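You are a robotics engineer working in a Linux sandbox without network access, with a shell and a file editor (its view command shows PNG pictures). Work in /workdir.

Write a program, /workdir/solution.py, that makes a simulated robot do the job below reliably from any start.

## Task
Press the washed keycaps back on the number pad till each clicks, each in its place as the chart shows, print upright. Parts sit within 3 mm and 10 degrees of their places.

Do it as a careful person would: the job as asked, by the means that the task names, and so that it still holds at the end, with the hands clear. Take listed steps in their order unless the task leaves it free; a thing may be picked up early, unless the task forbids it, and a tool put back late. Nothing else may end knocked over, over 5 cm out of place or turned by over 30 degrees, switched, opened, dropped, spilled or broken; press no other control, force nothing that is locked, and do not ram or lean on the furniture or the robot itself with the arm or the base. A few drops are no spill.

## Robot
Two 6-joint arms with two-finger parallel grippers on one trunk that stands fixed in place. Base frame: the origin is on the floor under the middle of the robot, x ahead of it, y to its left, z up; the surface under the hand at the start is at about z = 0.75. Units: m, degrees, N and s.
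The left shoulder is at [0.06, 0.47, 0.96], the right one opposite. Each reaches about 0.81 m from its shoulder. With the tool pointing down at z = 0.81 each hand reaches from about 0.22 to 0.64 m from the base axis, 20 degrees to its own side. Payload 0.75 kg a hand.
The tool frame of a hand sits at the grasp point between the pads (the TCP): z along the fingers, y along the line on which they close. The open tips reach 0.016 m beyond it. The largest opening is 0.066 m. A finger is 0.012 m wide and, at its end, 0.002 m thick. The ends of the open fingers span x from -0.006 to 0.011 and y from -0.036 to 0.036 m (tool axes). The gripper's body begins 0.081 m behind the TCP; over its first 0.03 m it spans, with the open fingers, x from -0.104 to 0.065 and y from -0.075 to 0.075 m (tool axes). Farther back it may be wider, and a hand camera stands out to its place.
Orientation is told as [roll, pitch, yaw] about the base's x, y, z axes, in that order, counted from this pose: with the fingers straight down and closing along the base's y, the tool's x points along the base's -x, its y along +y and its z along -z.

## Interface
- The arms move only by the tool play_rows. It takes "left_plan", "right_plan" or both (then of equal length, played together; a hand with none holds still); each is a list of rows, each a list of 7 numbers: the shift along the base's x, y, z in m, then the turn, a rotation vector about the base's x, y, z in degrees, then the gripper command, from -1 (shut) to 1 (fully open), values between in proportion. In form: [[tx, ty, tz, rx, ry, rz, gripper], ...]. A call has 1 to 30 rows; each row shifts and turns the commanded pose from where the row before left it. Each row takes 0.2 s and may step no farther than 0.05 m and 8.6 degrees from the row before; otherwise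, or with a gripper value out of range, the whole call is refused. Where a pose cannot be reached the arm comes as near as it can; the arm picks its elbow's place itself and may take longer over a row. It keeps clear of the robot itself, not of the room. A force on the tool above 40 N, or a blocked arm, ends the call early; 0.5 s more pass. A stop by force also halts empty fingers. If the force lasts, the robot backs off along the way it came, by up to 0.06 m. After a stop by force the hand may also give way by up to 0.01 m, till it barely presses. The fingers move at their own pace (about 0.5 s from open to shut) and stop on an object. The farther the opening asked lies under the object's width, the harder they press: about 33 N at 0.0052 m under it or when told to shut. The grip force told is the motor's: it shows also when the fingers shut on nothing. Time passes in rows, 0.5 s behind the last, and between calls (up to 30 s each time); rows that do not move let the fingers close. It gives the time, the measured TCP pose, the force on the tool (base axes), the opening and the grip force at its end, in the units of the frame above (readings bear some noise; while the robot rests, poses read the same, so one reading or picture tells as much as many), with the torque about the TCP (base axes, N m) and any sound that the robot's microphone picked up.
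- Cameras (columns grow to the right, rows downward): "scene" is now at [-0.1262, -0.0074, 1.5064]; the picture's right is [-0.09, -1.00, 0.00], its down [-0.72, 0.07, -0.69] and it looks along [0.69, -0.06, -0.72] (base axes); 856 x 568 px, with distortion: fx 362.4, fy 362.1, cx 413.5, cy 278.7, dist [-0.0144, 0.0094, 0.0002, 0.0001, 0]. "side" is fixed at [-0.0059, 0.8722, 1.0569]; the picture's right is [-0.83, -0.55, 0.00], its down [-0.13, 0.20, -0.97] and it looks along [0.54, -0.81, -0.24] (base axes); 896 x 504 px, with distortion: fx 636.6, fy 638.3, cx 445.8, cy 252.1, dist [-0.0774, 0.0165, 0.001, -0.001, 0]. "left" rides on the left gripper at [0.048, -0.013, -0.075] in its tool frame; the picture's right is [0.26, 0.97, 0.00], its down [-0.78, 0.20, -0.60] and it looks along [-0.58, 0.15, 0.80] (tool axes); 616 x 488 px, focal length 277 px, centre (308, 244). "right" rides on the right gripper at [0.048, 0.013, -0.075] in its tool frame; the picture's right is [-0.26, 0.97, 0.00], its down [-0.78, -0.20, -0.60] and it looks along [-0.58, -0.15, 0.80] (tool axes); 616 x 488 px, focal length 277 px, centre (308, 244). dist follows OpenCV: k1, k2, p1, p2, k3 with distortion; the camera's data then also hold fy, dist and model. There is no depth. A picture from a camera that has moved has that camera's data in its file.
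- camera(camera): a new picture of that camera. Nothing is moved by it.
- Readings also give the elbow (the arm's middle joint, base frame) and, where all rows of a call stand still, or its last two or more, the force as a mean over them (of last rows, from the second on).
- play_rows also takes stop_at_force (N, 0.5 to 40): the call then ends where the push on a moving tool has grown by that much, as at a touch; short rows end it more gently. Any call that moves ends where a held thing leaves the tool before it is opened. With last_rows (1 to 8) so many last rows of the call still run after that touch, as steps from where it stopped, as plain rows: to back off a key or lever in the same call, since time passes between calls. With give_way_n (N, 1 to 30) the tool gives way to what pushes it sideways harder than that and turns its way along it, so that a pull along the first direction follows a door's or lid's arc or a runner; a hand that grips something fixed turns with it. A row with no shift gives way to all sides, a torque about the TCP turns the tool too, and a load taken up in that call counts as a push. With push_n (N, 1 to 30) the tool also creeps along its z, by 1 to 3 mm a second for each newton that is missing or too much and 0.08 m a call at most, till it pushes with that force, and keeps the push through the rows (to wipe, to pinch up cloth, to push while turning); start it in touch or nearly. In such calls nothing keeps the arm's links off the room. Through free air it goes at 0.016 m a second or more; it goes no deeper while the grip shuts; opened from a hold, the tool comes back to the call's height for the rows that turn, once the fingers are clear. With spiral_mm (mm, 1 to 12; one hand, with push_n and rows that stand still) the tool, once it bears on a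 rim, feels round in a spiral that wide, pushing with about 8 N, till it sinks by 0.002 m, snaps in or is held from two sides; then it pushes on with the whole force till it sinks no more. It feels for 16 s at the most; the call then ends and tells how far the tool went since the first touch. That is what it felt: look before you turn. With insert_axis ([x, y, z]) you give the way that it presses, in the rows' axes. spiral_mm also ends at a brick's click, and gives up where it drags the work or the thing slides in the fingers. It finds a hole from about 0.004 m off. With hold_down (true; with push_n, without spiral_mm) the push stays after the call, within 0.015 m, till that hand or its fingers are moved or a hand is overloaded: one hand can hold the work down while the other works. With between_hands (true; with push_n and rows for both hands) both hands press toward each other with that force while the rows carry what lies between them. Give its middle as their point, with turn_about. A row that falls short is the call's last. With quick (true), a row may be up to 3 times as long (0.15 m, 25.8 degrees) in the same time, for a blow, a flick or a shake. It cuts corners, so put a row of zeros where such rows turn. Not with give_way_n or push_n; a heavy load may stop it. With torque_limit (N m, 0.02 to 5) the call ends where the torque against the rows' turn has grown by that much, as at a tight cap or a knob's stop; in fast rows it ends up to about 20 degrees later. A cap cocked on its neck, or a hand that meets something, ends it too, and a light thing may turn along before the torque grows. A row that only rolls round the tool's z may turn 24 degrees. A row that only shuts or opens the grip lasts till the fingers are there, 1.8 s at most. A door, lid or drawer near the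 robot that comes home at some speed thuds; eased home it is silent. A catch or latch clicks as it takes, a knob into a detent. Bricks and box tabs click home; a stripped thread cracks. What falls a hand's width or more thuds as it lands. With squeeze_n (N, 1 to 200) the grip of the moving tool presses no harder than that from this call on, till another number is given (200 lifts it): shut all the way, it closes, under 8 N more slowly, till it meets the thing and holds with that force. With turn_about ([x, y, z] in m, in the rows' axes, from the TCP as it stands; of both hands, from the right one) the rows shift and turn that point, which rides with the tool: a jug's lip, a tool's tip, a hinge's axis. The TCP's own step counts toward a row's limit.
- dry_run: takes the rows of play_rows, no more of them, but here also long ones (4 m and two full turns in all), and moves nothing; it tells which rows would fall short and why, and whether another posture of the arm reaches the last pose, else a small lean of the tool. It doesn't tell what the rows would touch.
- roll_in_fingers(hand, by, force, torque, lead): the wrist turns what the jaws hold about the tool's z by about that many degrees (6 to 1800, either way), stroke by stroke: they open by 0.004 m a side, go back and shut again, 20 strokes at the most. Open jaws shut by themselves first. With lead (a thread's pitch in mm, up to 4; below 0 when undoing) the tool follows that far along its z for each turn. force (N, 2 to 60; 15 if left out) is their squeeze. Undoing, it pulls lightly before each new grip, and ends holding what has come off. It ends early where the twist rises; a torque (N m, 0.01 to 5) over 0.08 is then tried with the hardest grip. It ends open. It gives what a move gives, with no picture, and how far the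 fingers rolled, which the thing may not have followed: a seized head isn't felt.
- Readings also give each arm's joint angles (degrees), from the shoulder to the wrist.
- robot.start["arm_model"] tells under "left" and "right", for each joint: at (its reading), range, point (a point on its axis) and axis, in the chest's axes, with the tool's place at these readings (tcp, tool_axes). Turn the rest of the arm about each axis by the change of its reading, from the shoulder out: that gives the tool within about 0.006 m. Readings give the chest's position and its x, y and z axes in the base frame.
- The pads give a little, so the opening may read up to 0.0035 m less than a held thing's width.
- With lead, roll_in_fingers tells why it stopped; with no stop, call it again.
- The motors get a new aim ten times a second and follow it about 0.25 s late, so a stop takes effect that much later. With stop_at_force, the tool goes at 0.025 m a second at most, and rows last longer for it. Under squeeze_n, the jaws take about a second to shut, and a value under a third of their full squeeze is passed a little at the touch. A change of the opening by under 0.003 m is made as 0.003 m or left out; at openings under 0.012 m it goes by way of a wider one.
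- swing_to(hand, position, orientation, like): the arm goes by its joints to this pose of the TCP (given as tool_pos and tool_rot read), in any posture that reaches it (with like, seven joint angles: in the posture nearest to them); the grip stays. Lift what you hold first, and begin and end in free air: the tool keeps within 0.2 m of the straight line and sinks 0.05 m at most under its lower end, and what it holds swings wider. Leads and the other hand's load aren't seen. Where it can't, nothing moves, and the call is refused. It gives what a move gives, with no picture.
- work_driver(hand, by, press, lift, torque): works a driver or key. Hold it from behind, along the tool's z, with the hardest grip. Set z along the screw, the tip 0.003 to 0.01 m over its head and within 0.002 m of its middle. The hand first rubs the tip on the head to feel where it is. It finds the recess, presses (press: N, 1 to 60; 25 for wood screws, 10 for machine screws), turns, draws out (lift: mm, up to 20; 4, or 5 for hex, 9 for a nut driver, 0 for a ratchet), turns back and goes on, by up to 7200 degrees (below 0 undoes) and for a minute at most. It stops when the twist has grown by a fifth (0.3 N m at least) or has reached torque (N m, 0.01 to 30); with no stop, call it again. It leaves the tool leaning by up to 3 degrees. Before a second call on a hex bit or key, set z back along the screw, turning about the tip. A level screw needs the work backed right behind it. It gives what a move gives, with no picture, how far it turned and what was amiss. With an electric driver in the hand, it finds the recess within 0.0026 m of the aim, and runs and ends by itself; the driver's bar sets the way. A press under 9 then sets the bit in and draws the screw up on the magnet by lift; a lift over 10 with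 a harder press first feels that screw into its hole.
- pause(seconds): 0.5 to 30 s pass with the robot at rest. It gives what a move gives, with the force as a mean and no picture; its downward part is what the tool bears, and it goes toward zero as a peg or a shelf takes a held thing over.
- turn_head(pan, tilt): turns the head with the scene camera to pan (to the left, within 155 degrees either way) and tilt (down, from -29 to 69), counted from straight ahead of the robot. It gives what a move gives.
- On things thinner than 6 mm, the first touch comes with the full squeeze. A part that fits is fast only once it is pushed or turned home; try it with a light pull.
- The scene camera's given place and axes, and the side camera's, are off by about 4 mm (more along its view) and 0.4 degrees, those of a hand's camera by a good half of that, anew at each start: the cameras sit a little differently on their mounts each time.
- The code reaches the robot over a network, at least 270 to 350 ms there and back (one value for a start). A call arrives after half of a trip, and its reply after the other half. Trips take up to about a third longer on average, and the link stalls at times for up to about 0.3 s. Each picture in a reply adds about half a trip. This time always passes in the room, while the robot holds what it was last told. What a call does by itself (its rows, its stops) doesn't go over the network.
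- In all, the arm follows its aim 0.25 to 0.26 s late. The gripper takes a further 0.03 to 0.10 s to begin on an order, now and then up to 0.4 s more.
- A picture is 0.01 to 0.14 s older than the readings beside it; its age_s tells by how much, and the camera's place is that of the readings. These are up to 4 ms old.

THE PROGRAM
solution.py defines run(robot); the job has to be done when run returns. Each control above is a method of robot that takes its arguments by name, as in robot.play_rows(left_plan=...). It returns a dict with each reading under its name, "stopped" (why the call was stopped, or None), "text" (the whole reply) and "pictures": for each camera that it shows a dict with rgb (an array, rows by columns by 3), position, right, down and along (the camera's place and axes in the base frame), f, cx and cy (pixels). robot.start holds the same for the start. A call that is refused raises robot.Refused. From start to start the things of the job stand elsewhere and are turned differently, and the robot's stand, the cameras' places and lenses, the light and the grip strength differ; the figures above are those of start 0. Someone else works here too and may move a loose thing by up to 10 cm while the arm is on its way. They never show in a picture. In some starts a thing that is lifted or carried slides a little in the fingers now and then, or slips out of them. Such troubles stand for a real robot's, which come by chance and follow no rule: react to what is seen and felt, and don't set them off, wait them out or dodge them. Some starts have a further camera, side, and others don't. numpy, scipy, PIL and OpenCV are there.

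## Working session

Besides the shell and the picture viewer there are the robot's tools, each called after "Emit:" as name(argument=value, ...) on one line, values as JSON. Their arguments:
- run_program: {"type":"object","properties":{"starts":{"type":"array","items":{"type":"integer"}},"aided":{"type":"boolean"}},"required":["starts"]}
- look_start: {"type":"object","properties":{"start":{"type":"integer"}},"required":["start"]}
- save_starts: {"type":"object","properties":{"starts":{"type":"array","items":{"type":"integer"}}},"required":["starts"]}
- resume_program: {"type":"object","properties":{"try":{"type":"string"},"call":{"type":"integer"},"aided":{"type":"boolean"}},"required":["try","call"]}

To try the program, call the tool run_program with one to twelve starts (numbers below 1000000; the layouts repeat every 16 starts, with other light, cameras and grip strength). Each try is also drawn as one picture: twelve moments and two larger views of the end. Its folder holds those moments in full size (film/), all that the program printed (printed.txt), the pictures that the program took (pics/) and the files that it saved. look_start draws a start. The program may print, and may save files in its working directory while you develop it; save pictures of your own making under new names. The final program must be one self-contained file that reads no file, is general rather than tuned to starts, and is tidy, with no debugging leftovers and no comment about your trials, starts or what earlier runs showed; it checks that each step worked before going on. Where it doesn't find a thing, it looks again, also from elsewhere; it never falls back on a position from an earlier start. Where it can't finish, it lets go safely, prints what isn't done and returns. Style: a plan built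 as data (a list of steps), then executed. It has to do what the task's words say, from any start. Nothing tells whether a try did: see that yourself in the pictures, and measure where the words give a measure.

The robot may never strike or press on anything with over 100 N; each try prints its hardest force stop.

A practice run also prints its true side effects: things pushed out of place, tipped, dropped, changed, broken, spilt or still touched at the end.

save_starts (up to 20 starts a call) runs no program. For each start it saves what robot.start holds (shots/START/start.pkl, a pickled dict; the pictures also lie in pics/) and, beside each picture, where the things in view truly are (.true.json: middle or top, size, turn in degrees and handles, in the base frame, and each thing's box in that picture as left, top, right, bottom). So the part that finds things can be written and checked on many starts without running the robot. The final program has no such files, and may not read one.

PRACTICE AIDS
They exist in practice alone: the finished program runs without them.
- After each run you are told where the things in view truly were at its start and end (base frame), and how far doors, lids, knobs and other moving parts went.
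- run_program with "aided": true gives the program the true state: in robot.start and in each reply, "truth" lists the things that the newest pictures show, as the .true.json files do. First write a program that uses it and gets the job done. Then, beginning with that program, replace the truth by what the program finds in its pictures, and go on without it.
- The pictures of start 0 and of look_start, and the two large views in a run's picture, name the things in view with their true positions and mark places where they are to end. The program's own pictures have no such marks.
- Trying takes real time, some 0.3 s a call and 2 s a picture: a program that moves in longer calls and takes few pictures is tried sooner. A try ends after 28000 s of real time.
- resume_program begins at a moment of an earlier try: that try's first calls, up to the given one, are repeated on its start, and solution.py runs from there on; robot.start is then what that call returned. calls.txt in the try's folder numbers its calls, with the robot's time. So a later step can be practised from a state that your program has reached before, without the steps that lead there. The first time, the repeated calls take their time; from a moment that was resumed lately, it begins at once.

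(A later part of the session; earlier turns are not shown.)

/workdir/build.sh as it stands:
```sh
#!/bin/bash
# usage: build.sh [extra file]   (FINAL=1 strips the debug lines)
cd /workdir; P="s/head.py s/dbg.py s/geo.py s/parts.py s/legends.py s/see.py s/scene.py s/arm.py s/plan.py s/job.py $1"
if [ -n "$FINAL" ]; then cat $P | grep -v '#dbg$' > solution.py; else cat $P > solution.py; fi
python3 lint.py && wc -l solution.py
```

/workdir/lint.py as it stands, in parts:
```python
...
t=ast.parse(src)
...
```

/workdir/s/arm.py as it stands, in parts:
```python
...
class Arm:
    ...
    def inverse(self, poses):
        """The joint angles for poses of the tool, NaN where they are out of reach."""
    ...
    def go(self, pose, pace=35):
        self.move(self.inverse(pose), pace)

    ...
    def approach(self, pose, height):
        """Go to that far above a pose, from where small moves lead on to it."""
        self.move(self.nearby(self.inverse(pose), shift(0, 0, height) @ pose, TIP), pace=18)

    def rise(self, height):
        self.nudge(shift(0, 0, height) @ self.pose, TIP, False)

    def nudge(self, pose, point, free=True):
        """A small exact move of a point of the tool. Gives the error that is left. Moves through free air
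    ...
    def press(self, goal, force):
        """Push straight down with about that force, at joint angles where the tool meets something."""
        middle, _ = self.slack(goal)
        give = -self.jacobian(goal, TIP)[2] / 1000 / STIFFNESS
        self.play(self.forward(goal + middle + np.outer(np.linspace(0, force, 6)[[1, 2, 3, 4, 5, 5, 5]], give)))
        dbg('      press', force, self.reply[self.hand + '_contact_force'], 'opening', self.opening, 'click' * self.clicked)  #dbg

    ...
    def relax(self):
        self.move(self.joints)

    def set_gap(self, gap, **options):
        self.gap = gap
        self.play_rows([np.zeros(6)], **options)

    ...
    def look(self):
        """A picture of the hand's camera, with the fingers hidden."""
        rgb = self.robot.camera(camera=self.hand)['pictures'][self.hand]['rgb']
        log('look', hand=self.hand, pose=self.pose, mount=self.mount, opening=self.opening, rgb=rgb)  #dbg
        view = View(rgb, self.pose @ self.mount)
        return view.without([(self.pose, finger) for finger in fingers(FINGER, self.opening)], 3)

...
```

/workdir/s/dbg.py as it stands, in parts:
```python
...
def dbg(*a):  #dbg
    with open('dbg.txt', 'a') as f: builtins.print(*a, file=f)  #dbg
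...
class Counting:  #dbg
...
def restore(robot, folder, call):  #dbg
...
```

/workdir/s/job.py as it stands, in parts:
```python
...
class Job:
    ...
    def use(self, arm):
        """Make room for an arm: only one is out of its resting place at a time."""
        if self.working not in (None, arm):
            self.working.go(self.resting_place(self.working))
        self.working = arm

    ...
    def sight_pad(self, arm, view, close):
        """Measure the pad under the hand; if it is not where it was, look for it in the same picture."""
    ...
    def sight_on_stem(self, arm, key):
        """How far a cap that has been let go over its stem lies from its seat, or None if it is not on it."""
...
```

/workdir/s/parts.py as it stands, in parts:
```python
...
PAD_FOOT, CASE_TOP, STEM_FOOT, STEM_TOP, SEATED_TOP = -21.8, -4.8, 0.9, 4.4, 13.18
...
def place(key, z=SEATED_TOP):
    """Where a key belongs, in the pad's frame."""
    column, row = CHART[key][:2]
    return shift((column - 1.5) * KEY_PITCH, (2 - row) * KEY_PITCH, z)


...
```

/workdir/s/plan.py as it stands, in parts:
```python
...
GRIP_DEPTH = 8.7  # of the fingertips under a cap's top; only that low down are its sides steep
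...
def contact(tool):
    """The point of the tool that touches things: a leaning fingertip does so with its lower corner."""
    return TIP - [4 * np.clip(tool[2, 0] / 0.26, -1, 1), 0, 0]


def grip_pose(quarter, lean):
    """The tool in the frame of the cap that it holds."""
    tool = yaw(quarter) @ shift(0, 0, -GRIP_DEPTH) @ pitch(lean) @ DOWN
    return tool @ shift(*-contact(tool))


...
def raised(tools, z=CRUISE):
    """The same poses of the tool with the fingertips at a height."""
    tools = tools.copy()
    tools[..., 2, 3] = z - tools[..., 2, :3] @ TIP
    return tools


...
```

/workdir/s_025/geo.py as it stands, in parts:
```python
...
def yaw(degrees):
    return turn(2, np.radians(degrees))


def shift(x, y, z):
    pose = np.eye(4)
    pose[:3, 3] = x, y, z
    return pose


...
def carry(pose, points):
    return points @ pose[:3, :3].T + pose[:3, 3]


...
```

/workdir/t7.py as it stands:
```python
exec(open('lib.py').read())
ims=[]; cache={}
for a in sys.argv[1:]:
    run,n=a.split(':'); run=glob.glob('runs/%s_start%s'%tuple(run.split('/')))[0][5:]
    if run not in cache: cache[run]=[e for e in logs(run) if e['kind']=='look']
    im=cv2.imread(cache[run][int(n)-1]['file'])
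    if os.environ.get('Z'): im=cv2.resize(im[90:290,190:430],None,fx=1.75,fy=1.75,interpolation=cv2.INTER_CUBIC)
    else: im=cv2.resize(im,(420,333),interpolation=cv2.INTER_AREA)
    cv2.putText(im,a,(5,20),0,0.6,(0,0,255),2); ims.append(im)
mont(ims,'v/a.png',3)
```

Emit:
run_program(starts=[2,8])

```text
start 2: the program ran to its end; ended at 1576 s after 800 calls; force stops 0; side effects: none; picture: runs/034_start2/film.png
truly, at the start (base frame, m): number pad middle [0.444, 0.182, 0.758], turned -161.0 degrees; lock keycap middle [0.465, 0.353, 0.76], turned -102.0 degrees; slash keycap middle [0.414, -0.122, 0.76], turned -90.0 degrees; star keycap middle [0.523, 0.482, 0.76], turned -101.0 degrees; minus keycap middle [0.473, -0.119, 0.76], turned -18.0 degrees; seven keycap middle [0.413, -0.185, 0.76], turned -98.0 degrees; eight keycap middle [0.531, -0.244, 0.76], turned -78.0 degrees; nine keycap middle [0.404, 0.414, 0.76], turned 168.0 degrees; plus keycap middle [0.522, 0.411, 0.76], turned -104.0 degrees; four keycap middle [0.47, -0.182, 0.76], turned -88.0 degrees; five keycap middle [0.468, 0.484, 0.76], turned -96.0 degrees; six keycap middle [0.473, -0.245, 0.76], turned 3.0 degrees; one keycap middle [0.527, -0.181, 0.76], turned -66.0 degrees; two keycap middle [0.408, 0.481, 0.76], turned -68.0 degrees; three keycap middle [0.467, 0.417, 0.76], turned -177.0 degrees; enter keycap middle [0.523, 0.351, 0.76], turned -75.0 degrees
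truly, at the end (base frame, m): number pad middle [0.443, 0.183, 0.758], turned -161.0 degrees; lock keycap middle [0.48, 0.16, 0.778], turned -162.0 degrees; slash keycap middle [0.462, 0.154, 0.778], turned -161.0 degrees; star keycap middle [0.444, 0.148, 0.778], turned -160.0 degrees; minus keycap middle [0.426, 0.142, 0.778], turned -161.0 degrees; seven keycap middle [0.474, 0.178, 0.778], turned -162.0 degrees; eight keycap middle [0.456, 0.172, 0.778], turned -161.0 degrees; nine keycap middle [0.438, 0.166, 0.778], turned -162.0 degrees; plus keycap middle [0.372, 0.147, 0.756], turned 10.0 degrees; four keycap middle [0.468, 0.196, 0.778], turned -161.0 degrees; five keycap middle [0.45, 0.19, 0.778], turned -161.0 degrees; six keycap middle [0.432, 0.184, 0.778], turned -161.0 degrees; one keycap middle [0.471, 0.217, 0.777], turned -166.0 degrees; two keycap middle [0.444, 0.208, 0.778], turned -162.0 degrees; three keycap middle [0.467, 0.417, 0.76], turned -177.0 degrees; enter keycap middle [0.405, 0.205, 0.778], turned -162.0 degrees
trouble: the plus cap does not lie on its stem
trouble: the plus cap is not to be found
trouble: the one cap does not lie on its stem
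trouble: the one cap is not to be found
trouble: the three cap is not where it was
trouble: the three cap is not where it was
trouble: the three cap is not where it was
done 14

start 8: the program ran to its end; ended at 815 s after 433 calls; force stops 0; side effects: none; picture: runs/034_start8/film.png
truly, at the start (base frame, m): number pad middle [0.432, 0.003, 0.758], turned 150.0 degrees; lock keycap middle [0.454, 0.202, 0.76], turned -103.0 degrees; slash keycap middle [0.395, -0.277, 0.76], turned -100.0 degrees; star keycap middle [0.516, 0.329, 0.76], turned -103.0 degrees; minus keycap middle [0.454, -0.285, 0.76], turned -29.0 degrees; seven keycap middle [0.382, -0.339, 0.76], turned -109.0 degrees; eight keycap middle [0.488, -0.419, 0.76], turned -89.0 degrees; nine keycap middle [0.394, 0.265, 0.76], turned 167.0 degrees; plus keycap middle [0.513, 0.258, 0.76], turned -106.0 degrees; four keycap middle [0.439, -0.346, 0.76], turned -98.0 degrees; five keycap middle [0.46, 0.333, 0.76], turned -97.0 degrees; six keycap middle [0.431, -0.409, 0.76], turned -8.0 degrees; one keycap middle [0.495, -0.356, 0.76], turned -77.0 degrees; two keycap middle [0.4, 0.331, 0.76], turned -70.0 degrees; three keycap middle [0.458, 0.266, 0.76], turned -178.0 degrees; enter keycap middle [0.512, 0.198, 0.76], turned -76.0 degrees
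truly, at the end (base frame, m): number pad middle [0.429, 0.002, 0.758], turned 150.0 degrees; lock keycap middle [0.454, 0.202, 0.76], turned -103.0 degrees; slash keycap middle [0.395, -0.277, 0.76], turned -100.0 degrees; star keycap middle [0.516, 0.329, 0.76], turned -103.0 degrees; minus keycap middle [0.387, -0.013, 0.778], turned 150.0 degrees; seven keycap middle [0.382, -0.339, 0.76], turned -109.0 degrees; eight keycap middle [0.43, -0.016, 0.778], turned 150.0 degrees; nine keycap middle [0.413, -0.006, 0.779], turned 149.0 degrees; plus keycap middle [0.402, 0.012, 0.779], turned 149.0 degrees; four keycap middle [0.456, -0.009, 0.778], turned 151.0 degrees; five keycap middle [0.439, 0.001, 0.779], turned 150.0 degrees; six keycap middle [0.423, 0.01, 0.778], turned 150.0 degrees; one keycap middle [0.495, -0.356, 0.76], turned -77.0 degrees; two keycap middle [0.449, 0.017, 0.778], turned 150.0 degrees; three keycap middle [0.458, 0.266, 0.76], turned -178.0 degrees; enter keycap middle [0.421, 0.045, 0.778], turned 147.0 degrees
trouble: the five cap does not click
trouble: the fingers do not get to the five cap
trouble: the fingers do not get to the five cap
trouble: the enter cap is not where it was
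trouble: the nine cap does not click
trouble: the fingers do not get to the nine cap
trouble: the fingers do not get to the nine cap
trouble: the plus cap does not lie on its stem
```

```bash
cd /workdir; cat > sm.sh <<'EOF'
#!/bin/bash
# compact summary of a run's log
for r in "$@"; do echo "== $r"
awk '/^ROUTE/{printf "\n%d %s %s %s q%s l%s %s", NR,$2,$4,substr($5,1,1),$6,$7,($8=="None"?"":"relay"); g=0} /grasp error/{g++} /crowded/{printf " CROWD"} /held /&&/tip/{d=$NF; sub(/\]/,"",d); if(d=="")d=$(NF-1); printf " g%d d%.1f m%s",g,d,$4} /^    over/{printf " o"} /contact/{printf " c"} /press /{printf " p%s%s",$2,($NF=="click"?"*":"")} /RETRY/{printf " RETRY"} /NO CLICK/{$1="";$2="";$3="";printf " NOCLICK%s",$0} /ON STEM/{$1="";$2="";printf " STEM%s",$0} /FINGERTIP/{printf " f"} /^TROUBLE/{printf " !%d:%s",NR,substr($0,9,70)} /heard/{match($0,/heard: [a-z, ]*/); printf " {%s}",substr($0,RSTART+7,RLENGTH-7)} /^STRAY/{printf "\n%d %s",NR,$0} END{print ""}' runs/$r/dbg.txt | sed 's/  */ /g'; done
EOF
./sm.sh 034_start2 034_start8
```

```text
== 034_start2

51 four 7.2 r q180 l0 relay g1 d-8.1 m0.93
61 four 0.7 l q180 l0 g2 d-9.8 m0.96 o o c c c c RETRY o o c p22*
106 six 7.4 r q90 l5 relay g3 d-9.0 m0.92
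119 six 1.0 l q90 l5 g1 d-9.6 m0.96 o o c p22*
144 eight 9.5 r q270 l15 relay g2 d-7.4 m0.94
156 eight 0.7 l q180 l0 g2 d-9.2 m0.97 o o o c c p22*
188 two 1.0 l q180 l0 g2 d-9.4 m0.92 o o c p22 p29*
220 five 4.8 l q180 l0 g2 d-8.8 m0.95 CROWD o o STEM 0.95 1.00 [ 1.32 -0.27 0.29 -0.37 -0.34 0.38] f f p22*
252 minus 7.3 r q90 l-5 relay g2 d-9.8 m0.93
263 minus 0.5 l q90 l0 g3 d-8.6 m0.93 o o c p22*
294 enter 2.0 l q270 l5 g2 d-9.2 m0.92 o o c p22 p29*
323 nine 4.8 l q90 l0 g1 d-8.6 m0.94 CROWD o o STEM 0.94 0.80 [ 2.01 -0.84 -0.4 -0.42 0.68 -0.76] f f p22*
354 plus 6.4 l q0 l5 g2 d-7.7 m0.91 CROWD o o o STEM 0.02 0.72 [ 5.77 -0.12 2.28 -1.62 -1.88 7.86] !390:the plus cap does not lie on its stem !437:the plus cap is not to be found
440 dot 10.3 r q270 l15 relay g2 d-7.9 m0.93
451 dot 1.2 l q0 l5 g6 d-9.2 m0.95 o o c p22 p29*
484 one 14.9 r q180 l5 relay g3 d-8.1 m0.94
496 one 4.5 l q180 l0 g1 d-8.9 m0.96 CROWD o o o STEM -0.00 0.56 [ 5.33 -3.77 -1.98 -2.2 -0.36 -2.72] !527:the one cap does not lie on its stem !567:the one cap is not to be found
570 zero 10.9 r q180 l5 relay g1 d-9.9 m0.94
580 zero 4.6 l q180 l5 g1 d-9.6 m0.96 CROWD o RETRY CROWD o o o o o STEM 0.97 0.88 [ 1.17 -1.59 -0.06 0.38 0.08 2.69] f f p22*
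637 three 5.5 l q270 l5 !641:the three cap is not where it was
646 three 5.4 l q0 l5 !648:the three cap is not where it was
653 three 5.8 l q90 l0 !657:the three cap is not where it was
660 slash 6.9 r q90 l5 relay g1 d-8.8 m0.95
671 slash 0.5 l q90 l5 g2 d-9.6 m0.95 o o c p22*
701 star 7.0 l q0 l5 g1 d-9.1 m0.88 CROWD o o STEM 0.93 0.71 [-1.34 2.19 0.31 -0.97 -0.69 4.15] f f p22 p29
732 seven 11.0 r q90 l5 relay g4 d-10.0 m0.93
745 seven 4.7 l q90 l5 g4 d-9.4 m0.96 CROWD o o STEM 0.96 0.96 [-1.03 -0.19 0.29 -0.07 0.06 1.34] f f p22*
779 lock 4.5 l q90 l0 g1 d-9.0 m0.92 CROWD o o o STEM 0.92 0.90 [ 1.33 -0. -0.69 -0.21 1.23 -0.65] f f p22*
== 034_start8

51 four 5.3 r q270 l-20 g4 d-7.8 m0.92 o o c p22 p29
84 six 4.5 r q270 l-20 g1 d-7.2 m0.91 o o c c p22 p29*
113 eight 10.8 r q180 l0 relay g1 d-8.9 m0.92
124 eight 3.4 r q270 l-15 g1 d-7.8 m0.93 o o c p22 p29*
150 two 4.4 l q0 l20 g1 d-7.7 m0.92 g1 d-5.4 m0.92 o o o o c p22*
197 five 8.3 l q0 l20 g1 d-8.4 m0.94 CROWD o o o o o STEM 0.96 0.67 [-2.77 3.05 -0.04 -0.34 -0.13 2.44] f f p22 p29 STEM 0.96 1.00 [ 0.26 -0.25 -0.37 -0.01 0.12 0.48] f f f p22 p29 STEM 0.96 0.83 [ 0.79 -0.43 -0.15 0.02 -0.06 1.05] f f p22 p29 !261:the five cap does not click
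267 five 8.1 r q270 l-20 !283:the fingers do not get to the five cap
286 five 9.7 l q180 l-25 !302:the fingers do not get to the five cap
305 minus 5.0 r q0 l0 g1 d-8.7 m0.85 o o c c c p22 p29*
335 enter 2.4 l q270 l10 !338:the enter cap is not where it was
344 enter 3.9 l q270 l10 g2 d-8.6 m0.92 o o o c c c c p22 p29
380 nine 10.5 l q0 l15 g1 d-8.3 m0.93 CROWD o o o STEM 0.95 0.77 [0.03 4.09 0.34 0.09 0.15 0.95] f f p22 p29 STEM 0.95 0.58 [-3.8 3.58 -0.84 -0.11 -0.01 1.56] f f p22 p29 STEM 0.95 0.58 [-3.53 3.87 -0.79 -0.1 -0.18 1.7 ] f f p22 p29 !433:the nine cap does not click
440 nine 7.4 r q270 l-15 !458:the fingers do not get to the nine cap
461 nine 9.0 r q270 l-15 !477:the fingers do not get to the nine cap
480 plus 7.0 l q0 l10 g2 d-9.3 m0.94 CROWD o o STEM 0.94 0.44 [-2.45 2.45 0.22 -1.55 -1.67 8.92] !507:the plus cap does not lie on its stem
```

```bash
cd /workdir && sed -n '354,392p;496,528p;637,658p;701,731p' runs/034_start2/dbg.txt | cut -c1-170
```

```text
ROUTE plus cost 6.4 left 0 5 None t=938
    look 86 left t=943
      found plus match 0.94 share 0.99 sharp 1.9 [  -0.69    2.41 -108.1   520.51  412.4   765.26]
    look 87 left t=948
      found plus match 0.93 share 0.95 sharp 2.7 [  -0.43    2.25 -107.99  521.77  412.26  766.54]
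      grasp error [-0.19  0.21 -1.23] [ 0.02 -0.21  1.24]
      grasp error [0.9  0.73 0.62] [ 1.04  0.61 -0.54]
    look 88 left t=960
      held plus match 0.91 share 0.99 [-0.21  1.44  0.34 -1.35  2.42  0.3 ] opening 36.3 tip [-1.08 -0.16 -7.65]
    look 89 left t=969
      track 0.94 [-0.04 -0.01 -0.01]
      pad 14 of 14 score 0.97 miss 0.23 edge 1.00/79 [-0.23  0.12 -0.01 -0.35  1.51 -0.81]
    crowded
    look 90 left t=975
      track 0.94 [-0.04 -0.   -0.01]
      pad 11 of 11 score 0.97 miss 0.29 edge 1.00/80 [-0.   -0.15 -0.01 -0.44  0.54  0.06]
    over [ 4.77 -3.68  4.16] [-0.18 -0.14  0.12]
      steer [ 1.32 -0.45  2.14]
      steer [ 0.7  -0.63  1.67]
      steer [ 0.72 -0.51  1.13]
      steer [ 0.86 -0.62  0.8 ]
      steer [ 0.36 -0.38  0.  ]
    look 91 left t=992
      track 0.94 [-0.06 -0.01 -0.  ]
      pad 9 of 10 score 0.98 miss 0.11 edge 1.00/77 [ 0.02 -0.17  0.09 -0.12 -0.28  0.21]
    over [-0.08  0.7  -0.28] [ 0.6   1.17 -0.15]
      steer [ 1.09 -0.61 -0.02]
      steer [ 1.01 -0.67  0.25]
      steer [0.03 0.46 0.35]
    look 92 left t=1003
      track 0.94 [-0.04 -0.   -0.01]
      pad 10 of 11 score 0.97 miss 0.20 edge 1.00/76 [ 0.01  0.01 -0.04  0.07 -0.03  0.07]
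    over [-0.21 -0.39  0.27] [ 0.36  1.12 -0.02]
    look 93 left t=1009
      pad 11 of 11 score 0.97 miss 0.24 edge 1.00/75 [-0.03  0.02 -0.03 -0.07 -0.09 -0.07]
    ON STEM 0.02 0.72 [ 5.77 -0.12  2.28 -1.62 -1.88  7.86]
TROUBLE the plus cap does not lie on its stem
    look 94 left t=1015
    look 95 left t=1023
ROUTE one cost 4.5 left 180 0 None t=1475
    look 137 left t=1487
      found one match 0.98 share 1.00 sharp 1.8 [  1.61  -1.59 174.36 293.07  15.65 759.03]
    look 138 left t=1491
      found one match 0.96 share 1.00 sharp 2.7 [  1.31   0.04 173.78 292.45  14.6  759.36]
      grasp error [ 0.2  -0.66  0.09] [-0.27 -0.64 -0.09]
    look 139 left t=1501
      held one match 0.96 share 1.00 [-1.17  0.11 -0.47 -0.26  0.91  0.19] opening 17.2 tip [ 0.19  0.18 -8.95]
    look 140 left t=1508
      track 0.96 [0.   0.06 0.01]
      pad 14 of 14 score 0.96 miss 0.19 edge 1.00/83 [ 0.45 -0.42 -0.04  0.11 -2.25  2.17]
    crowded
    look 141 left t=1513
      track 0.96 [0.   0.05 0.01]
      pad 12 of 12 score 0.95 miss 0.27 edge 1.00/87 [-0.15 -0.04 -0.03  0.03  0.64 -0.2 ]
    over [ 4.49 -3.35  3.05] [-0.4  -0.54  0.03]
      steer [-0.92  0.94 -0.64]
      steer [ 0.1  -0.25  0.76]
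    look 142 left t=1520
      track 0.96 [-0.04  0.06  0.01]
      pad 11 of 11 score 0.95 miss 0.16 edge 1.00/92 [-0.06  0.18 -0.02 -0.85 -0.17  0.2 ]
    over [0.8  0.4  0.46] [ 0.68  0.27 -0.03]
      steer [-0.15 -0.87  0.35]
      steer [-0.29  0.19  0.29]
    look 143 left t=1526
      track 0.96 [0.02 0.06 0.01]
      pad 10 of 11 score 0.95 miss 0.16 edge 1.00/92 [-0.    0.07 -0.02 -0.1  -0.18 -0.09]
    over [ 0.32 -0.09  0.33] [0.59 0.35 0.11]
    look 144 left t=1532
      pad 11 of 11 score 0.96 miss 0.16 edge 1.00/92 [-0.03 -0.05  0.05  0.29 -0.2  -0.01]
    ON STEM -0.00 0.56 [ 5.33 -3.77 -1.98 -2.2  -0.36 -2.72]
TROUBLE the one cap does not lie on its stem
    look 145 left t=1538
ROUTE three cost 5.5 left 270 5 None t=1788
    look 191 left t=1792
      found three match 0.76 share 0.98 sharp 2.2 [   1.54    1.23 -164.67  456.82  175.21  783.93]
    look 192 left t=1795
TROUBLE the three cap is not where it was
    look 193 left t=1801
    look 194 left t=1806
      found three match 0.74 share 0.74 sharp 2.1 [  -3.12    6.14 -165.52  456.68  178.54  785.66]
CHECK 634
ROUTE three cost 5.4 left 0 5 None t=1808
    look 195 left t=1813
TROUBLE the three cap is not where it was
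    look 196 left t=1817
    look 197 left t=1822
      found three match 0.74 share 0.67 sharp 2.1 [  -2.67    5.12 -165.73  456.55  178.7   785.59]
CHECK 639
ROUTE three cost 5.8 left 90 0 None t=1823
    look 198 left t=1827
      found three match 0.77 share 0.69 sharp 2.1 [  -5.43    1.41 -164.68  456.97  177.66  785.06]
    look 199 left t=1831
TROUBLE the three cap is not where it was
    look 200 left t=1837
ROUTE star cost 7.0 left 0 5 None t=1951
    look 211 left t=1956
      found star match 0.95 share 0.94 sharp 1.8 [  -1.23    1.31 -105.    520.98  482.15  764.74]
    look 212 left t=1960
      found star match 0.93 share 0.93 sharp 2.7 [  -0.94    0.41 -104.85  522.78  482.05  766.77]
      grasp error [-0.88  0.08 -0.81] [-0.22 -0.86  0.81]
    look 213 left t=1969
      held star match 0.88 share 1.00 [ 0.43  0.53  0.94 -0.47  0.82 -0.01] opening 17.2 tip [-0.93 -0.18 -9.1 ]
    look 214 left t=1975
      track 0.92 [-0.37 -0.01 -0.01]
      pad 13 of 14 score 0.96 miss 0.18 edge 0.98/54 [-0.42  0.49  0.11 -0.98  1.24 -0.34]
    crowded
    look 215 left t=1980
      track 0.92 [-0.31 -0.01 -0.02]
      pad 10 of 11 score 0.94 miss 0.32 edge 0.98/48 [-0.08 -0.05  0.05 -0.92  0.56  0.04]
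    over [ 1.99 -2.81  4.  ] [-0.02 -0.1  -0.02]
      steer [-0.39  0.08  0.13]
    look 216 left t=1985
      track 0.92 [-0.42 -0.02 -0.02]
      pad 11 of 12 score 0.94 miss 0.45 edge 1.00/47 [-0.14  0.16 -0.08 -0.31 -0.    0.13]
    over [ 0.57 -0.19  0.11] [ 0.7   0.16 -0.09]
    look 217 left t=1993
      pad 11 of 12 score 0.95 miss 0.30 edge 1.00/49 [-0.11  0.01 -0.01  0.34 -0.34 -0.31]
    ON STEM 0.93 0.71 [-1.34  2.19  0.31 -0.97 -0.69  4.15]
    FINGERTIP [ 0.12 -0.54  1.54]
    FINGERTIP [ 0.4  -0.13  1.03]
      press 22 [8.3, -5.6, 18.6] opening 0.0 
      press 29 [9.9, -4.3, 26.3] opening 0.0 
    look 218 left t=2014
      pad 14 of 15 score 0.96 miss 0.18 edge 1.00/83 [ 0.27 -0.1   0.11  0.79 -0.69 -0.28]
CHECK 717
```

```bash
cd /workdir && sed -n '62,83p;218,262p;335,343p;365,379p;480,508p' runs/034_start8/dbg.txt | grep -v '  look\|track' | cut -c1-170
```

```text
      pad 12 of 12 score 0.95 miss 0.04 edge 1.00/80 [-0.18  0.11 -0.02 -0.86 -2.28  1.47]
      pad 10 of 10 score 0.96 miss 0.09 edge 1.00/94 [ 0.16 -0.09 -0.13 -1.29 -0.2   0.02]
    over [2.25 1.85 6.58] [0.29 0.04 0.32]
      steer [ 0.27 -0.28  2.01]
      steer [-1.03 -0.59  0.56]
      steer [-0.42 -0.81  0.61]
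      steer [-0.78 -0.25 -1.25]
      steer [-0.45 -0.33 -0.57]
      pad 9 of 9 score 0.95 miss 0.07 edge 1.00/103 [-0.07  0.02 -0.   -0.37 -0.05 -0.01]
    over [ 0.54  0.56 -0.58] [0.12 0.39 0.07]
    contact [0.37 0.08 0.79] [3.5, 4.3, -0.8] 17.4
      press 22 [7.2, 9.3, 15.4] opening 16.9 
      press 29 [6.5, 10.4, 17.9] opening 16.9 
      pad 12 of 12 score 0.95 miss 0.09 edge 1.00/98 [-0.17  0.22 -0.73  1.72  1.43  0.27]
CHECK 59
      steer [-0.31 -1.    1.07]
      pad 7 of 7 score 0.97 miss 0.18 edge 1.00/93 [ 0.06 -0.02 -0.01 -0.28  0.09  0.01]
    over [0.1  0.95 1.07] [ 0.37  0.84 -0.37]
      steer [ 0.61 -0.18  0.46]
      steer [0.15 0.04 0.51]
      pad 7 of 7 score 0.97 miss 0.15 edge 1.00/92 [-0.03 -0.19  0.04  0.74 -0.31 -0.14]
    over [-0.79  0.2   0.68] [0.33 1.06 0.05]
      steer [-0.43  0.25  0.22]
      pad 7 of 7 score 0.97 miss 0.20 edge 1.00/94 [-0.05  0.15 -0.08 -0.53  0.2   0.13]
    over [ 1.   -0.23  0.06] [0.29 0.6  0.1 ]
      steer [-0.04 -0.49  0.83]
      pad 7 of 7 score 0.97 miss 0.19 edge 1.00/93 [ 0.05  0.03  0.03 -0.07  0.13  0.14]
    over [-0.12  0.34  0.69] [0.43 0.87 0.12]
      pad 7 of 7 score 0.96 miss 0.14 edge 1.00/88 [ 0.1   0.06  0.03  0.21 -0.15 -0.11]
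    ON STEM 0.96 0.67 [-2.77  3.05 -0.04 -0.34 -0.13  2.44]
    FINGERTIP [-0.19  0.65  0.9 ]
    FINGERTIP [ 0.24 -1.11  2.51]
      press 22 [6.5, -7.1, 19.9] opening 0.0 
      press 29 [3.8, -3.9, 28.5] opening 0.0 
      pad 7 of 7 score 0.97 miss 0.17 edge 1.00/92 [-0.02 -0.11 -0.13  0.23  0.4  -0.16]
    ON STEM 0.96 1.00 [ 0.26 -0.25 -0.37 -0.01  0.12  0.48]
    FINGERTIP [ 0.55 -1.14  2.73]
    FINGERTIP [-0.08 -0.46  0.86]
    FINGERTIP [ 0.99 -0.96  1.27]
      press 22 [7.5, -6.9, 18.9] opening 0.0 
      press 29 [8.8, -8.5, 26.6] opening 0.0 
      pad 7 of 7 score 0.96 miss 0.16 edge 1.00/89 [ 0.03 -0.02  0.05  0.11 -0.04 -0.11]
    ON STEM 0.96 0.83 [ 0.79 -0.43 -0.15  0.02 -0.06  1.05]
    FINGERTIP [ 0.65 -0.61  0.1 ]
    FINGERTIP [ 0.41 -0.43  1.29]
      press 22 [3.6, -3.8, 21.0] opening 0.0 
      press 29 [5.9, -5.9, 26.6] opening 0.0 
TROUBLE the five cap does not click
ROUTE enter cost 2.4 left 270 10 None t=812
      found plus match 0.96 share 0.98 sharp 2.0 [   0.16    1.44 -104.85  510.15  263.84  765.43]
TROUBLE the enter cap is not where it was
      found plus match 0.93 share 0.97 sharp 2.0 [   0.55    1.59 -104.95  509.38  263.97  763.51]
      found enter match 0.87 share 1.00 sharp 1.8 [ -1.49   0.96 -75.26 509.96 204.16 763.  ]
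CHECK 289
    over [0.9  0.03 0.89] [ 0.43  0.12 -0.11]
      steer [ 0.18 -0.35  1.  ]
      pad 7 of 9 score 0.96 miss 0.17 edge 1.00/73 [ 0.    0.1   0.11 -0.15  0.02  0.03]
    over [-0.21  0.15  1.04] [ 0.49  0.32 -0.17]
    contact [ 1.17 -1.7   3.58] [2.0, -2.5, 0.3] 17.4
    contact [ 0.69 -1.38  3.46] [-0.7, 1.1, 0.3] 17.4
    contact [ 0.23 -0.23  2.88] [-1.3, 1.3, 0.0] 17.4
    contact [ 0.2  -0.16  0.87] [0.8, -2.1, -1.4] 17.4
      press 22 [7.3, -12.3, 16.2] opening 16.9 
      press 29 [6.7, -14.0, 18.2] opening 17.2 
      pad 12 of 13 score 0.95 miss 0.18 edge 1.00/91 [ 0.06 -0.34 -0.71  1.6  -0.89 -0.36]
CHECK 320
ROUTE plus cost 7.0 left 0 10 None t=1223
      found plus match 0.94 share 0.97 sharp 1.8 [  -0.56    2.73 -105.11  511.03  262.55  764.84]
      found plus match 0.94 share 1.00 sharp 2.5 [  -0.27    2.4  -104.72  512.46  262.43  766.16]
      grasp error [-0.94  0.42 -1.01] [-0.03 -0.98  1.06]
      grasp error [-0.6  -0.1  -0.66] [-0.38 -0.53  0.62]
      held plus match 0.94 share 0.95 [-0.28  0.66 -0.54 -0.81 -0.67  0.52] opening 36.4 tip [-2.02 -0.05 -9.35]
      pad 14 of 17 score 0.97 miss 0.21 edge 1.00/87 [-0.06 -0.08 -0.1   1.05  0.34 -0.35]
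    crowded
      pad 8 of 11 score 0.96 miss 0.14 edge 1.00/84 [ 0.04 -0.49  0.02 -1.12 -0.43  0.3 ]
    over [ 3.69 -0.24  5.86] [ 0.01  0.22 -0.  ]
      steer [-0.77 -0.25  1.37]
      steer [ 0.54 -1.16  1.26]
      steer [ 0.15 -0.16  0.99]
      pad 10 of 12 score 0.97 miss 0.12 edge 1.00/87 [-0.12  0.06  0.12 -0.14 -0.28 -0.04]
    over [-0.03  0.25  1.08] [ 0.13  0.98 -0.24]
      pad 11 of 13 score 0.96 miss 0.16 edge 1.00/100 [ 0.04  0.13 -0.04  0.41  0.3  -0.07]
    ON STEM 0.94 0.44 [-2.45  2.45  0.22 -1.55 -1.67  8.92]
TROUBLE the plus cap does not lie on its stem
```

```bash
cd /workdir && grep -n "look" runs/034_start8/dbg.txt | awk -F: '$1>495 || ($1>225&&$1<262) || ($1>400 && $1<433)' | tr '\n' ' '; Z=1 python t7.py 034/2:92 034/2:93 034/2:143 034/2:144 034/2:216 034/2:217
```

```text
230:    look 52 left t=522 235:    look 53 left t=526 239:    look 54 left t=531 246:    look 55 left t=547 254:    look 56 left t=568 402:    look 88 left t=1006 408:    look 89 left t=1014 412:    look 90 left t=1021 419:    look 91 left t=1047 426:    look 92 left t=1072 500:    look 106 left t=1281 504:    look 107 left t=1286 
```

View /workdir/v/a.png

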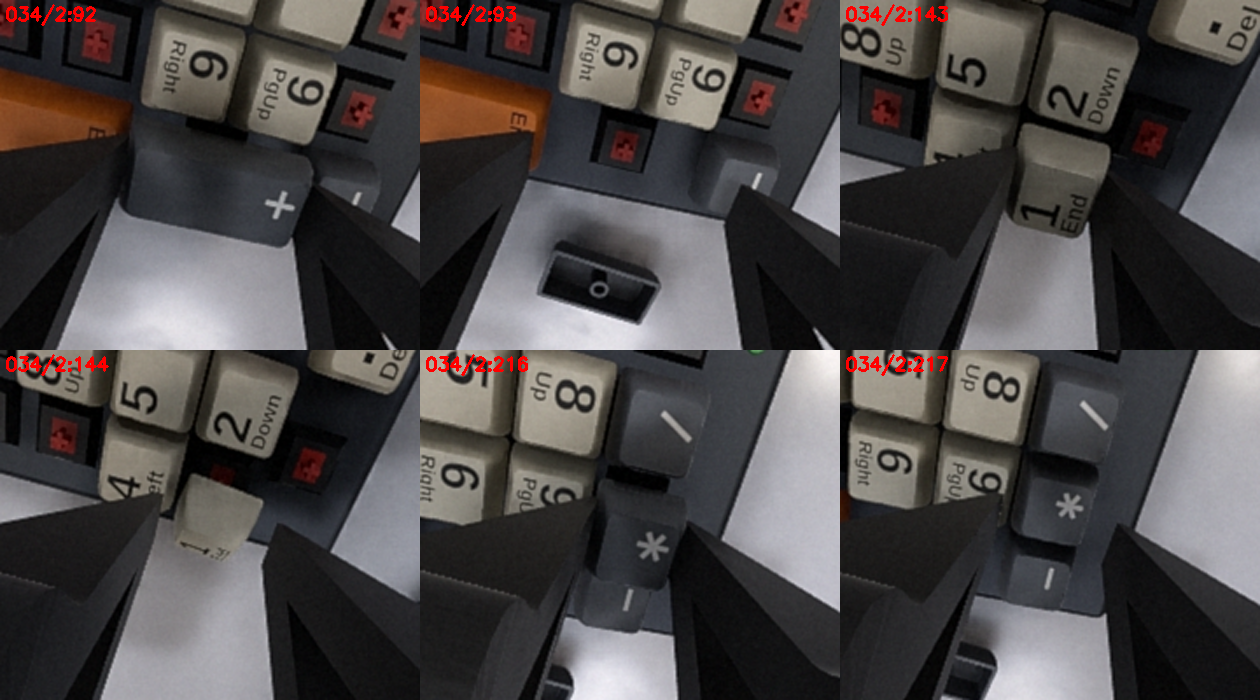

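```bash
cd /workdir && sed -n '262,268p' runs/034_start8/dbg.txt; cat > x/e7.py <<'EOF'


def run(robot):
    robot = Counting(robot)
    job = restore(robot, '034_start8', CALL)
    key = 'five'; arm = job.arms[0]
    for quarter, lean in ((0, 20), (0, 10), (0, 0)):
        arm.gap = 24
        tool = job.pads[arm] @ place(key, SEATED_TOP + GRIP_DEPTH) @ grip_pose(quarter, lean)
        dbg('TRY', quarter, lean, np.degrees(arm.inverse(tool)))
        arm.go(raised(tool)); job.sight_pad(arm, arm.look(), False)
        tool = job.pads[arm] @ place(key, SEATED_TOP + GRIP_DEPTH) @ grip_pose(quarter, lean)
        arm.approach(tool, 12)
        off = job.sight_on_stem(arm, key)
        tip = contact(arm.pose)
        seat = job.pads[arm] @ place(key)
        on_top = shift(*seat[:3, 3] - carry(arm.pose, tip)) @ arm.pose
        arm.set_gap(0)
        for height, tolerance in (off[2] + 4, 1.2), (0, 2.5):
            for _ in range(6):
                error = arm.nudge(shift(0, 0, height) @ on_top, tip, height > 0)
                dbg('    FINGERTIP', error)
                if norm(error[:2]) < tolerance: break
        goal = arm.joints
        for force in 10, 22, 29, 35:
            arm.press(goal, force)
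            dbg('      at', carry(inv(seat) @ arm.pose, tip), np.degrees(arm.joints - goal))
            if force in (10, 29):
                arm.look()
                r = robot.pause(seconds=0.5)
                dbg('      truth', [(t['centre'], t['tilt']) for t in r.get('truth', []) if t['name'][:4] in ('five', 'numb')])
            if arm.clicked: break
        arm.relax(); arm.rise(15)
        if arm.clicked: break
EOF
C=$(sed -n '262,268p' runs/034_start8/dbg.txt | awk '/CHECK/{print $2}'); echo $C; sed -i "s/CALL)/$C)/" x/e7.py; ./build.sh x/e7.py
```

```text
    look 57 left t=596
    look 58 left t=603
      found five match 0.97 share 0.62 sharp 1.9 [  3.95  -4.91 151.79 438.99   9.56 784.24]
      found three match 0.78 share 0.70 sharp 1.9 [  4.74  -0.67 150.02 430.52  -8.2  780.68]
CHECK 218
ROUTE five cost 8.1 right 270 -20 None t=605
    look 59 right t=620
218
unused CASE_TOP
unused on_plane
1449 solution.py
```

Emit:
resume_program(try="034_start8", call=218, aided=true)

```text
start 8: the program crashed; ended at 461 s after 36 calls; force stops 0; side effects: none; picture: runs/035_start8/film.png
truly, at the start (base frame, m): number pad middle [0.432, 0.003, 0.758], turned 150.0 degrees; lock keycap middle [0.454, 0.202, 0.76], turned -103.0 degrees; slash keycap middle [0.395, -0.277, 0.76], turned -100.0 degrees; star keycap middle [0.516, 0.329, 0.76], turned -103.0 degrees; minus keycap middle [0.454, -0.285, 0.76], turned -29.0 degrees; seven keycap middle [0.382, -0.339, 0.76], turned -109.0 degrees; eight keycap middle [0.488, -0.419, 0.76], turned -89.0 degrees; nine keycap middle [0.394, 0.265, 0.76], turned 167.0 degrees; plus keycap middle [0.513, 0.258, 0.76], turned -106.0 degrees; four keycap middle [0.439, -0.346, 0.76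], turned -98.0 degrees; five keycap middle [0.46, 0.333, 0.76], turned -97.0 degrees; six keycap middle [0.431, -0.409, 0.76], turned -8.0 degrees; one keycap middle [0.495, -0.356, 0.76], turned -77.0 degrees; two keycap middle [0.4, 0.331, 0.76], turned -70.0 degrees; three keycap middle [0.458, 0.266, 0.76], turned -178.0 degrees; enter keycap middle [0.512, 0.198, 0.76], turned -76.0 degrees
truly, at the end (base frame, m): number pad middle [0.429, 0.002, 0.758], turned 150.0 degrees; lock keycap middle [0.454, 0.202, 0.76], turned -103.0 degrees; slash keycap middle [0.395, -0.277, 0.76], turned -100.0 degrees; star keycap middle [0.516, 0.329, 0.76], turned -103.0 degrees; minus keycap middle [0.454, -0.285, 0.76], turned -29.0 degrees; seven keycap middle [0.382, -0.339, 0.76], turned -109.0 degrees; eight keycap middle [0.43, -0.016, 0.778], turned 150.0 degrees; nine keycap middle [0.394, 0.265, 0.76], turned 167.0 degrees; plus keycap middle [0.513, 0.258, 0.76], turned -106.0 degrees; four keycap middle [0.456, -0.009, 0.778], turned 151.0 degrees; five keycap middle [0.44, 0.001, 0.779], turned 149.0 degrees; six keycap middle [0.423, 0.01, 0.778], turned 151.0 degrees; one keycap middle [0.495, -0.356, 0.76], turned -77.0 degrees; two keycap middle [0.449, 0.017, 0.778], turned 151.0 degrees; three keycap middle [0.458, 0.266, 0.76], turned -178.0 degrees; enter keycap middle [0.512, 0.198, 0.76], turned -76.0 degrees
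Traceback (most recent call last):
  File "solution.py", line 1426, in run
    arm.go(raised(tool)); job.sight_pad(arm, arm.look(), False)
    ~~~~~~^^^^^^^^^^^^^^
  File "solution.py", line 785, in go
    self.move(self.inverse(pose), pace)
    ~~~~~~~~~^^^^^^^^^^^^^^^^^^^^^^^^^^
  File "solution.py", line 764, in move
    raise Trouble(f'a pose is out of the {self.hand} arm\'s reach')
<run_path>.Trouble: a pose is out of the left arm's reach
```

```bash
cd /workdir && cut -c1-170 runs/035_start8/dbg.txt; Z=1 python t7.py 035/8:2 035/8:3 035/8:4 035/8:6 035/8:7 035/8:8
```

```text
TRY 0 20 [-52.95  48.95  65.85   9.38  48.76 151.08]
    look 1 left t=561
      pad 8 of 9 score 0.96 miss 0.13 edge 1.00/78 [ 0.03  0.07  0.09  0.62 -0.07  0.09]
    look 2 left t=564
      pad 7 of 7 score 0.97 miss 0.17 edge 1.00/93 [-0.05 -0.01  0.01 -0.93 -0.11  0.23]
    ON STEM 0.96 1.00 [-0.07 -0.35 -0.06  0.03  0.15  0.33]
    FINGERTIP [-1.21  0.25 -2.32]
    FINGERTIP [-0.36  0.61 -1.16]
    FINGERTIP [-0.59 -0.41  1.22]
      press 10 [2.1, -1.3, 9.3] opening 0.0 
      at [1.31 0.55 0.07] [ 0.24 -0.03  0.19 -1.01 -0.1   0.1 ]
    look 3 left t=577
      truth [([0.429, 0.002, 0.758], 0), ([0.439, 0.001, 0.779], 8)]
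      press 22 [5.4, -5.4, 21.1] opening 0.0 
      at [2.13 0.1  0.04] [ 0.54 -0.11  0.25 -2.11  0.06  0.3 ]
      press 29 [5.5, -4.5, 29.0] opening 0.0 
      at [ 2.09 -0.12  0.02] [ 0.72 -0.12  0.24 -2.72  0.06  0.1 ]
    look 4 left t=592
      truth [([0.429, 0.002, 0.758], 0), ([0.439, 0.001, 0.779], 11)]
      press 35 [7.0, -5.5, 34.9] opening 0.0 
      at [ 2.15 -0.02 -0.17] [ 0.89 -0.13  0.27 -3.4  -0.01  0.2 ]
TRY 0 10 [-51.51  55.99  50.19   3.24  66.15 156.49]
    look 5 left t=609
      pad 10 of 11 score 0.96 miss 0.13 edge 1.00/84 [ 0.14 -0.05 -0.28  1.25  1.29  1.08]
    look 6 left t=613
      pad 8 of 8 score 0.96 miss 0.14 edge 1.00/100 [-0.09  0.13  0.07 -1.18 -0.4  -0.1 ]
    ON STEM 0.96 0.81 [ 0.31  2.82  0.61  0.08 -0.08  0.97]
    FINGERTIP [ 0.09  1.22 -1.55]
    FINGERTIP [-0.58  0.12 -1.52]
    FINGERTIP [ 0.01 -0.81  1.09]
      press 10 [-0.6, 0.2, 7.6] opening 0.0 
      at [0.7 0.3 0.3] [ 0.1  -0.17  0.46 -0.3  -0.2  -0.1 ]
    look 7 left t=626
      truth [([0.429, 0.002, 0.758], 0), ([0.439, 0.001, 0.779], 7)]
      press 22 [-0.7, 2.5, 21.5] opening 0.0 
      at [ 2.3  -0.43 -0.57] [ 0.37 -0.22  0.68 -1.11 -0.    0.3 ]
      press 29 [3.0, -2.7, 27.6] opening 0.0 
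      at [ 2.27 -0.63 -0.59] [ 0.45 -0.23  0.69 -1.31  0.    0.3 ]
    look 8 left t=638
      truth [([0.429, 0.002, 0.758], 0), ([0.439, 0.001, 0.779], 8)]
      press 35 [0.6, 0.9, 31.2] opening 0.0 
      at [ 2.3  -0.62 -0.53] [ 0.48 -0.24  0.69 -1.41  0.01  0.2 ]
TRY 0 0 [-50.33  70.11  21.39  -0.82  89.97 159.03]
```

View /workdir/v/a.png

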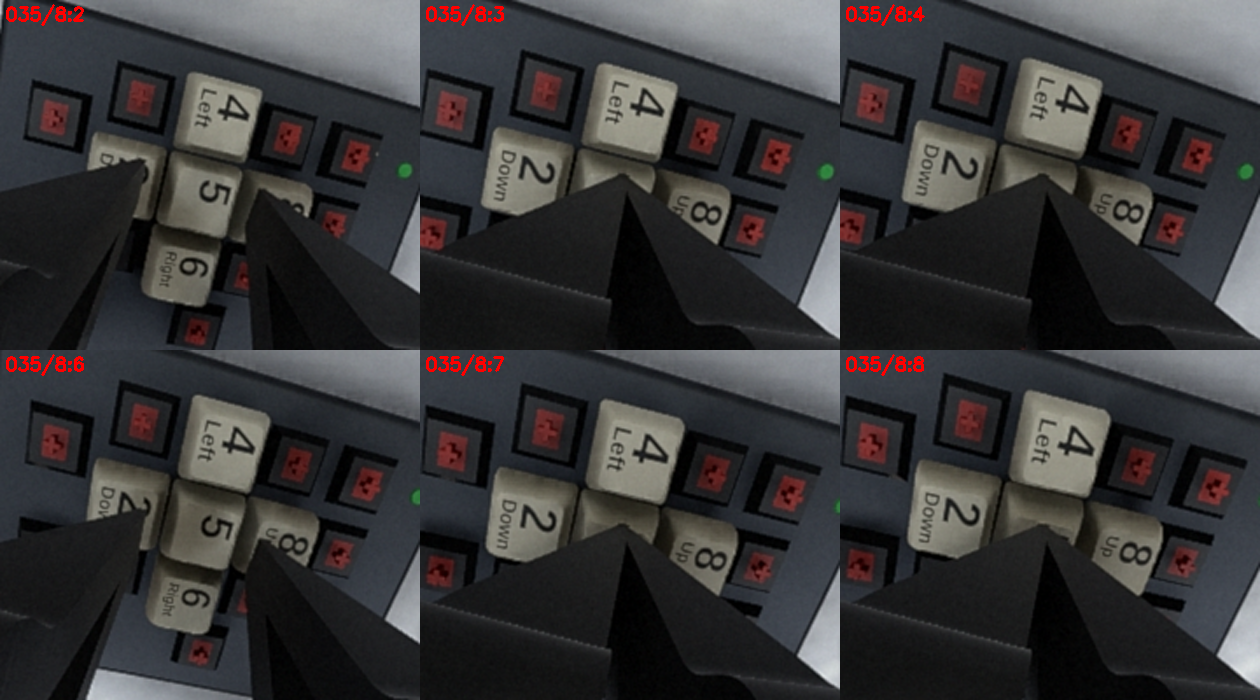

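```bash
cd /workdir && cat > x/e7.py <<'EOF'


def run(robot):
    robot = Counting(robot)
    job = restore(robot, '034_start8', 218)
    key = 'five'
    for arm, quarter, lean in ((job.arms[0], 0, 20), (job.arms[1], 270, -20)):
        job.use(arm)
        arm.gap = 24
        tool = job.pads[arm] @ place(key, SEATED_TOP + GRIP_DEPTH) @ grip_pose(quarter, lean)
        dbg('TRY', quarter, lean, np.degrees(arm.inverse(tool)))
        arm.go(raised(tool)); job.sight_pad(arm, arm.look(), False)
        tool = job.pads[arm] @ place(key, SEATED_TOP + GRIP_DEPTH) @ grip_pose(quarter, lean)
        arm.approach(tool, 12)
        off = job.sight_on_stem(arm, key)
        tip = contact(arm.pose)
        arm.set_gap(0)
        for dx, dy in (-1, 0), (-2, 0), (-3, 0), (-4, 0), (0, 0), (1, 0), (2, 0), (-2, 1.5), (-2, -1.5), (-2, 3), (-2, -3):
            seat = job.pads[arm] @ place(key) @ yaw(quarter if lean > 0 else quarter + 180)
            on_top = shift(*(seat @ shift(dx, dy, 0))[:3, 3] - carry(arm.pose, tip)) @ arm.pose
            for height, tolerance in (4, 0.8), (0, 2.5):
                for _ in range(6):
                    error = arm.nudge(shift(0, 0, height) @ on_top, tip, height > 0)
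                    if norm(error[:2]) < tolerance: break
            goal = arm.joints
            a = carry(inv(seat) @ arm.pose, tip)
            arm.press(goal, 12)
            b = carry(inv(seat) @ arm.pose, tip)
            r = robot.camera(camera=arm.hand)
            dbg('   AT', (dx, dy), a, b - a, [(t['tilt']) for t in r.get('truth', []) if t['name'][:4] in ('five',)], np.array(arm.reply[arm.hand + '_contact_force']) @ seat[:3, :3])
            if arm.clicked: return
            arm.relax(); arm.rise(5)
        arm.rise(15); arm.go(raised(arm.pose))
EOF
./build.sh x/e7.py
```

```text
unused CASE_TOP
unused on_plane
1448 solution.py
```

Emit:
resume_program(try="034_start8", call=218, aided=true)

```text
start 8: the program ran to its end; ended at 561 s after 96 calls; force stops 0; side effects: pad five is still touched; picture: runs/036_start8/film.png
truly, at the start (base frame, m): number pad middle [0.432, 0.003, 0.758], turned 150.0 degrees; lock keycap middle [0.454, 0.202, 0.76], turned -103.0 degrees; slash keycap middle [0.395, -0.277, 0.76], turned -100.0 degrees; star keycap middle [0.516, 0.329, 0.76], turned -103.0 degrees; minus keycap middle [0.454, -0.285, 0.76], turned -29.0 degrees; seven keycap middle [0.382, -0.339, 0.76], turned -109.0 degrees; eight keycap middle [0.488, -0.419, 0.76], turned -89.0 degrees; nine keycap middle [0.394, 0.265, 0.76], turned 167.0 degrees; plus keycap middle [0.513, 0.258, 0.76], turned -106.0 degrees; four keycap middle [0.439, -0.346, 0.76], turned -98.0 degrees; five keycap middle [0.46, 0.333, 0.76], turned -97.0 degrees; six keycap middle [0.431, -0.409, 0.76], turned -8.0 degrees; one keycap middle [0.495, -0.356, 0.76], turned -77.0 degrees; two keycap middle [0.4, 0.331, 0.76], turned -70.0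 degrees; three keycap middle [0.458, 0.266, 0.76], turned -178.0 degrees; enter keycap middle [0.512, 0.198, 0.76], turned -76.0 degrees
truly, at the end (base frame, m): number pad middle [0.429, 0.002, 0.758], turned 150.0 degrees; lock keycap middle [0.454, 0.202, 0.76], turned -103.0 degrees; slash keycap middle [0.395, -0.277, 0.76], turned -100.0 degrees; star keycap middle [0.516, 0.329, 0.76], turned -103.0 degrees; minus keycap middle [0.454, -0.285, 0.76], turned -29.0 degrees; seven keycap middle [0.382, -0.339, 0.76], turned -109.0 degrees; eight keycap middle [0.43, -0.016, 0.778], turned 150.0 degrees; nine keycap middle [0.394, 0.265, 0.76], turned 167.0 degrees; plus keycap middle [0.513, 0.258, 0.76], turned -106.0 degrees; four keycap middle [0.456, -0.009, 0.778], turned 151.0 degrees; five keycap middle [0.439, 0.0, 0.779], turned 153.0 degrees; six keycap middle [0.423, 0.01, 0.778], turned 151.0 degrees; one keycap middle [0.495, -0.356, 0.76], turned -77.0 degrees; two keycap middle [0.449, 0.017, 0.778], turned 151.0 degrees; three keycap middle [0.458, 0.266, 0.76], turned -178.0 degrees; enter keycap middle [0.512, 0.198, 0.76], turned -76.0 degrees
```

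```bash
cd /workdir && grep "AT\|TRY\|STEM\|click" runs/036_start8/dbg.txt
```

```text
TRY 0 20 [-52.95  48.95  65.85   9.38  48.76 151.08]
    ON STEM 0.97 1.00 [ 0.14 -0.36 -0.03  0.    0.12  0.59]
   AT (-1, 0) [-1.3   0.59  1.26] [ 1.7   0.33 -1.25] [8] [-0.74 -0.25 11.73]
   AT (-2, 0) [-2.2   0.3   1.05] [ 0.5  -0.2  -0.61] [2] [-6.42  2.32 11.3 ]
   AT (-3, 0) [-3.66  0.66  1.09] [ 0.44 -0.26 -0.39] [1] [-3.71  0.74 11.22]
   AT (-4, 0) [-4.38  0.1   1.18] [ 0.35 -0.36 -0.37] [1] [-0.04  0.05 10.31]
   AT (0, 0) [-0.62  0.13  1.02] [ 0.82 -0.19 -0.56] [6] [-1.64  1.32 10.95]
   AT (1, 0) [0.89 0.04 1.04] [ 1.56 -0.18 -1.09] [9] [-0.21  0.27 12.21]
   AT (2, 0) [1.05 0.92 1.07] [ 1.63 -0.41 -1.32] [9] [-4.37  2.05 13.54]
   AT (-2, 1.5) [-2.    1.21  0.83] [ 0.49 -0.46 -0.44] [3] [-1.76 -0.02 12.26]
   AT (-2, -1.5) [-3.3  -1.83  1.08] [ 0.51 -1.49 -0.88] [6] [-4.4   0.8  12.34]
   AT (-2, 3) [-1.95  2.89  1.04] [ 0.92  0.02 -0.63] [5] [-5.87  1.94 11.18]
   AT (-2, -3) [-2.78 -2.89  1.24] [ 0.26 -1.32 -0.77] [8] [-4.69  1.14  9.05]
TRY 270 -20 [49.57 48.6  65.81  5.54 46.32 -9.36]
    ON STEM -0.22 0.51 [-10.25   3.57   9.42   0.71  -2.9   -4.32]
      press 12 [1.9, 3.5, 9.8] opening 0.0 click
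   AT (-1, 0) [-1.24  0.02  1.16] [ 0.69  0.1  -0.64] [5] [-3.92 -0.7   9.8 ]
```

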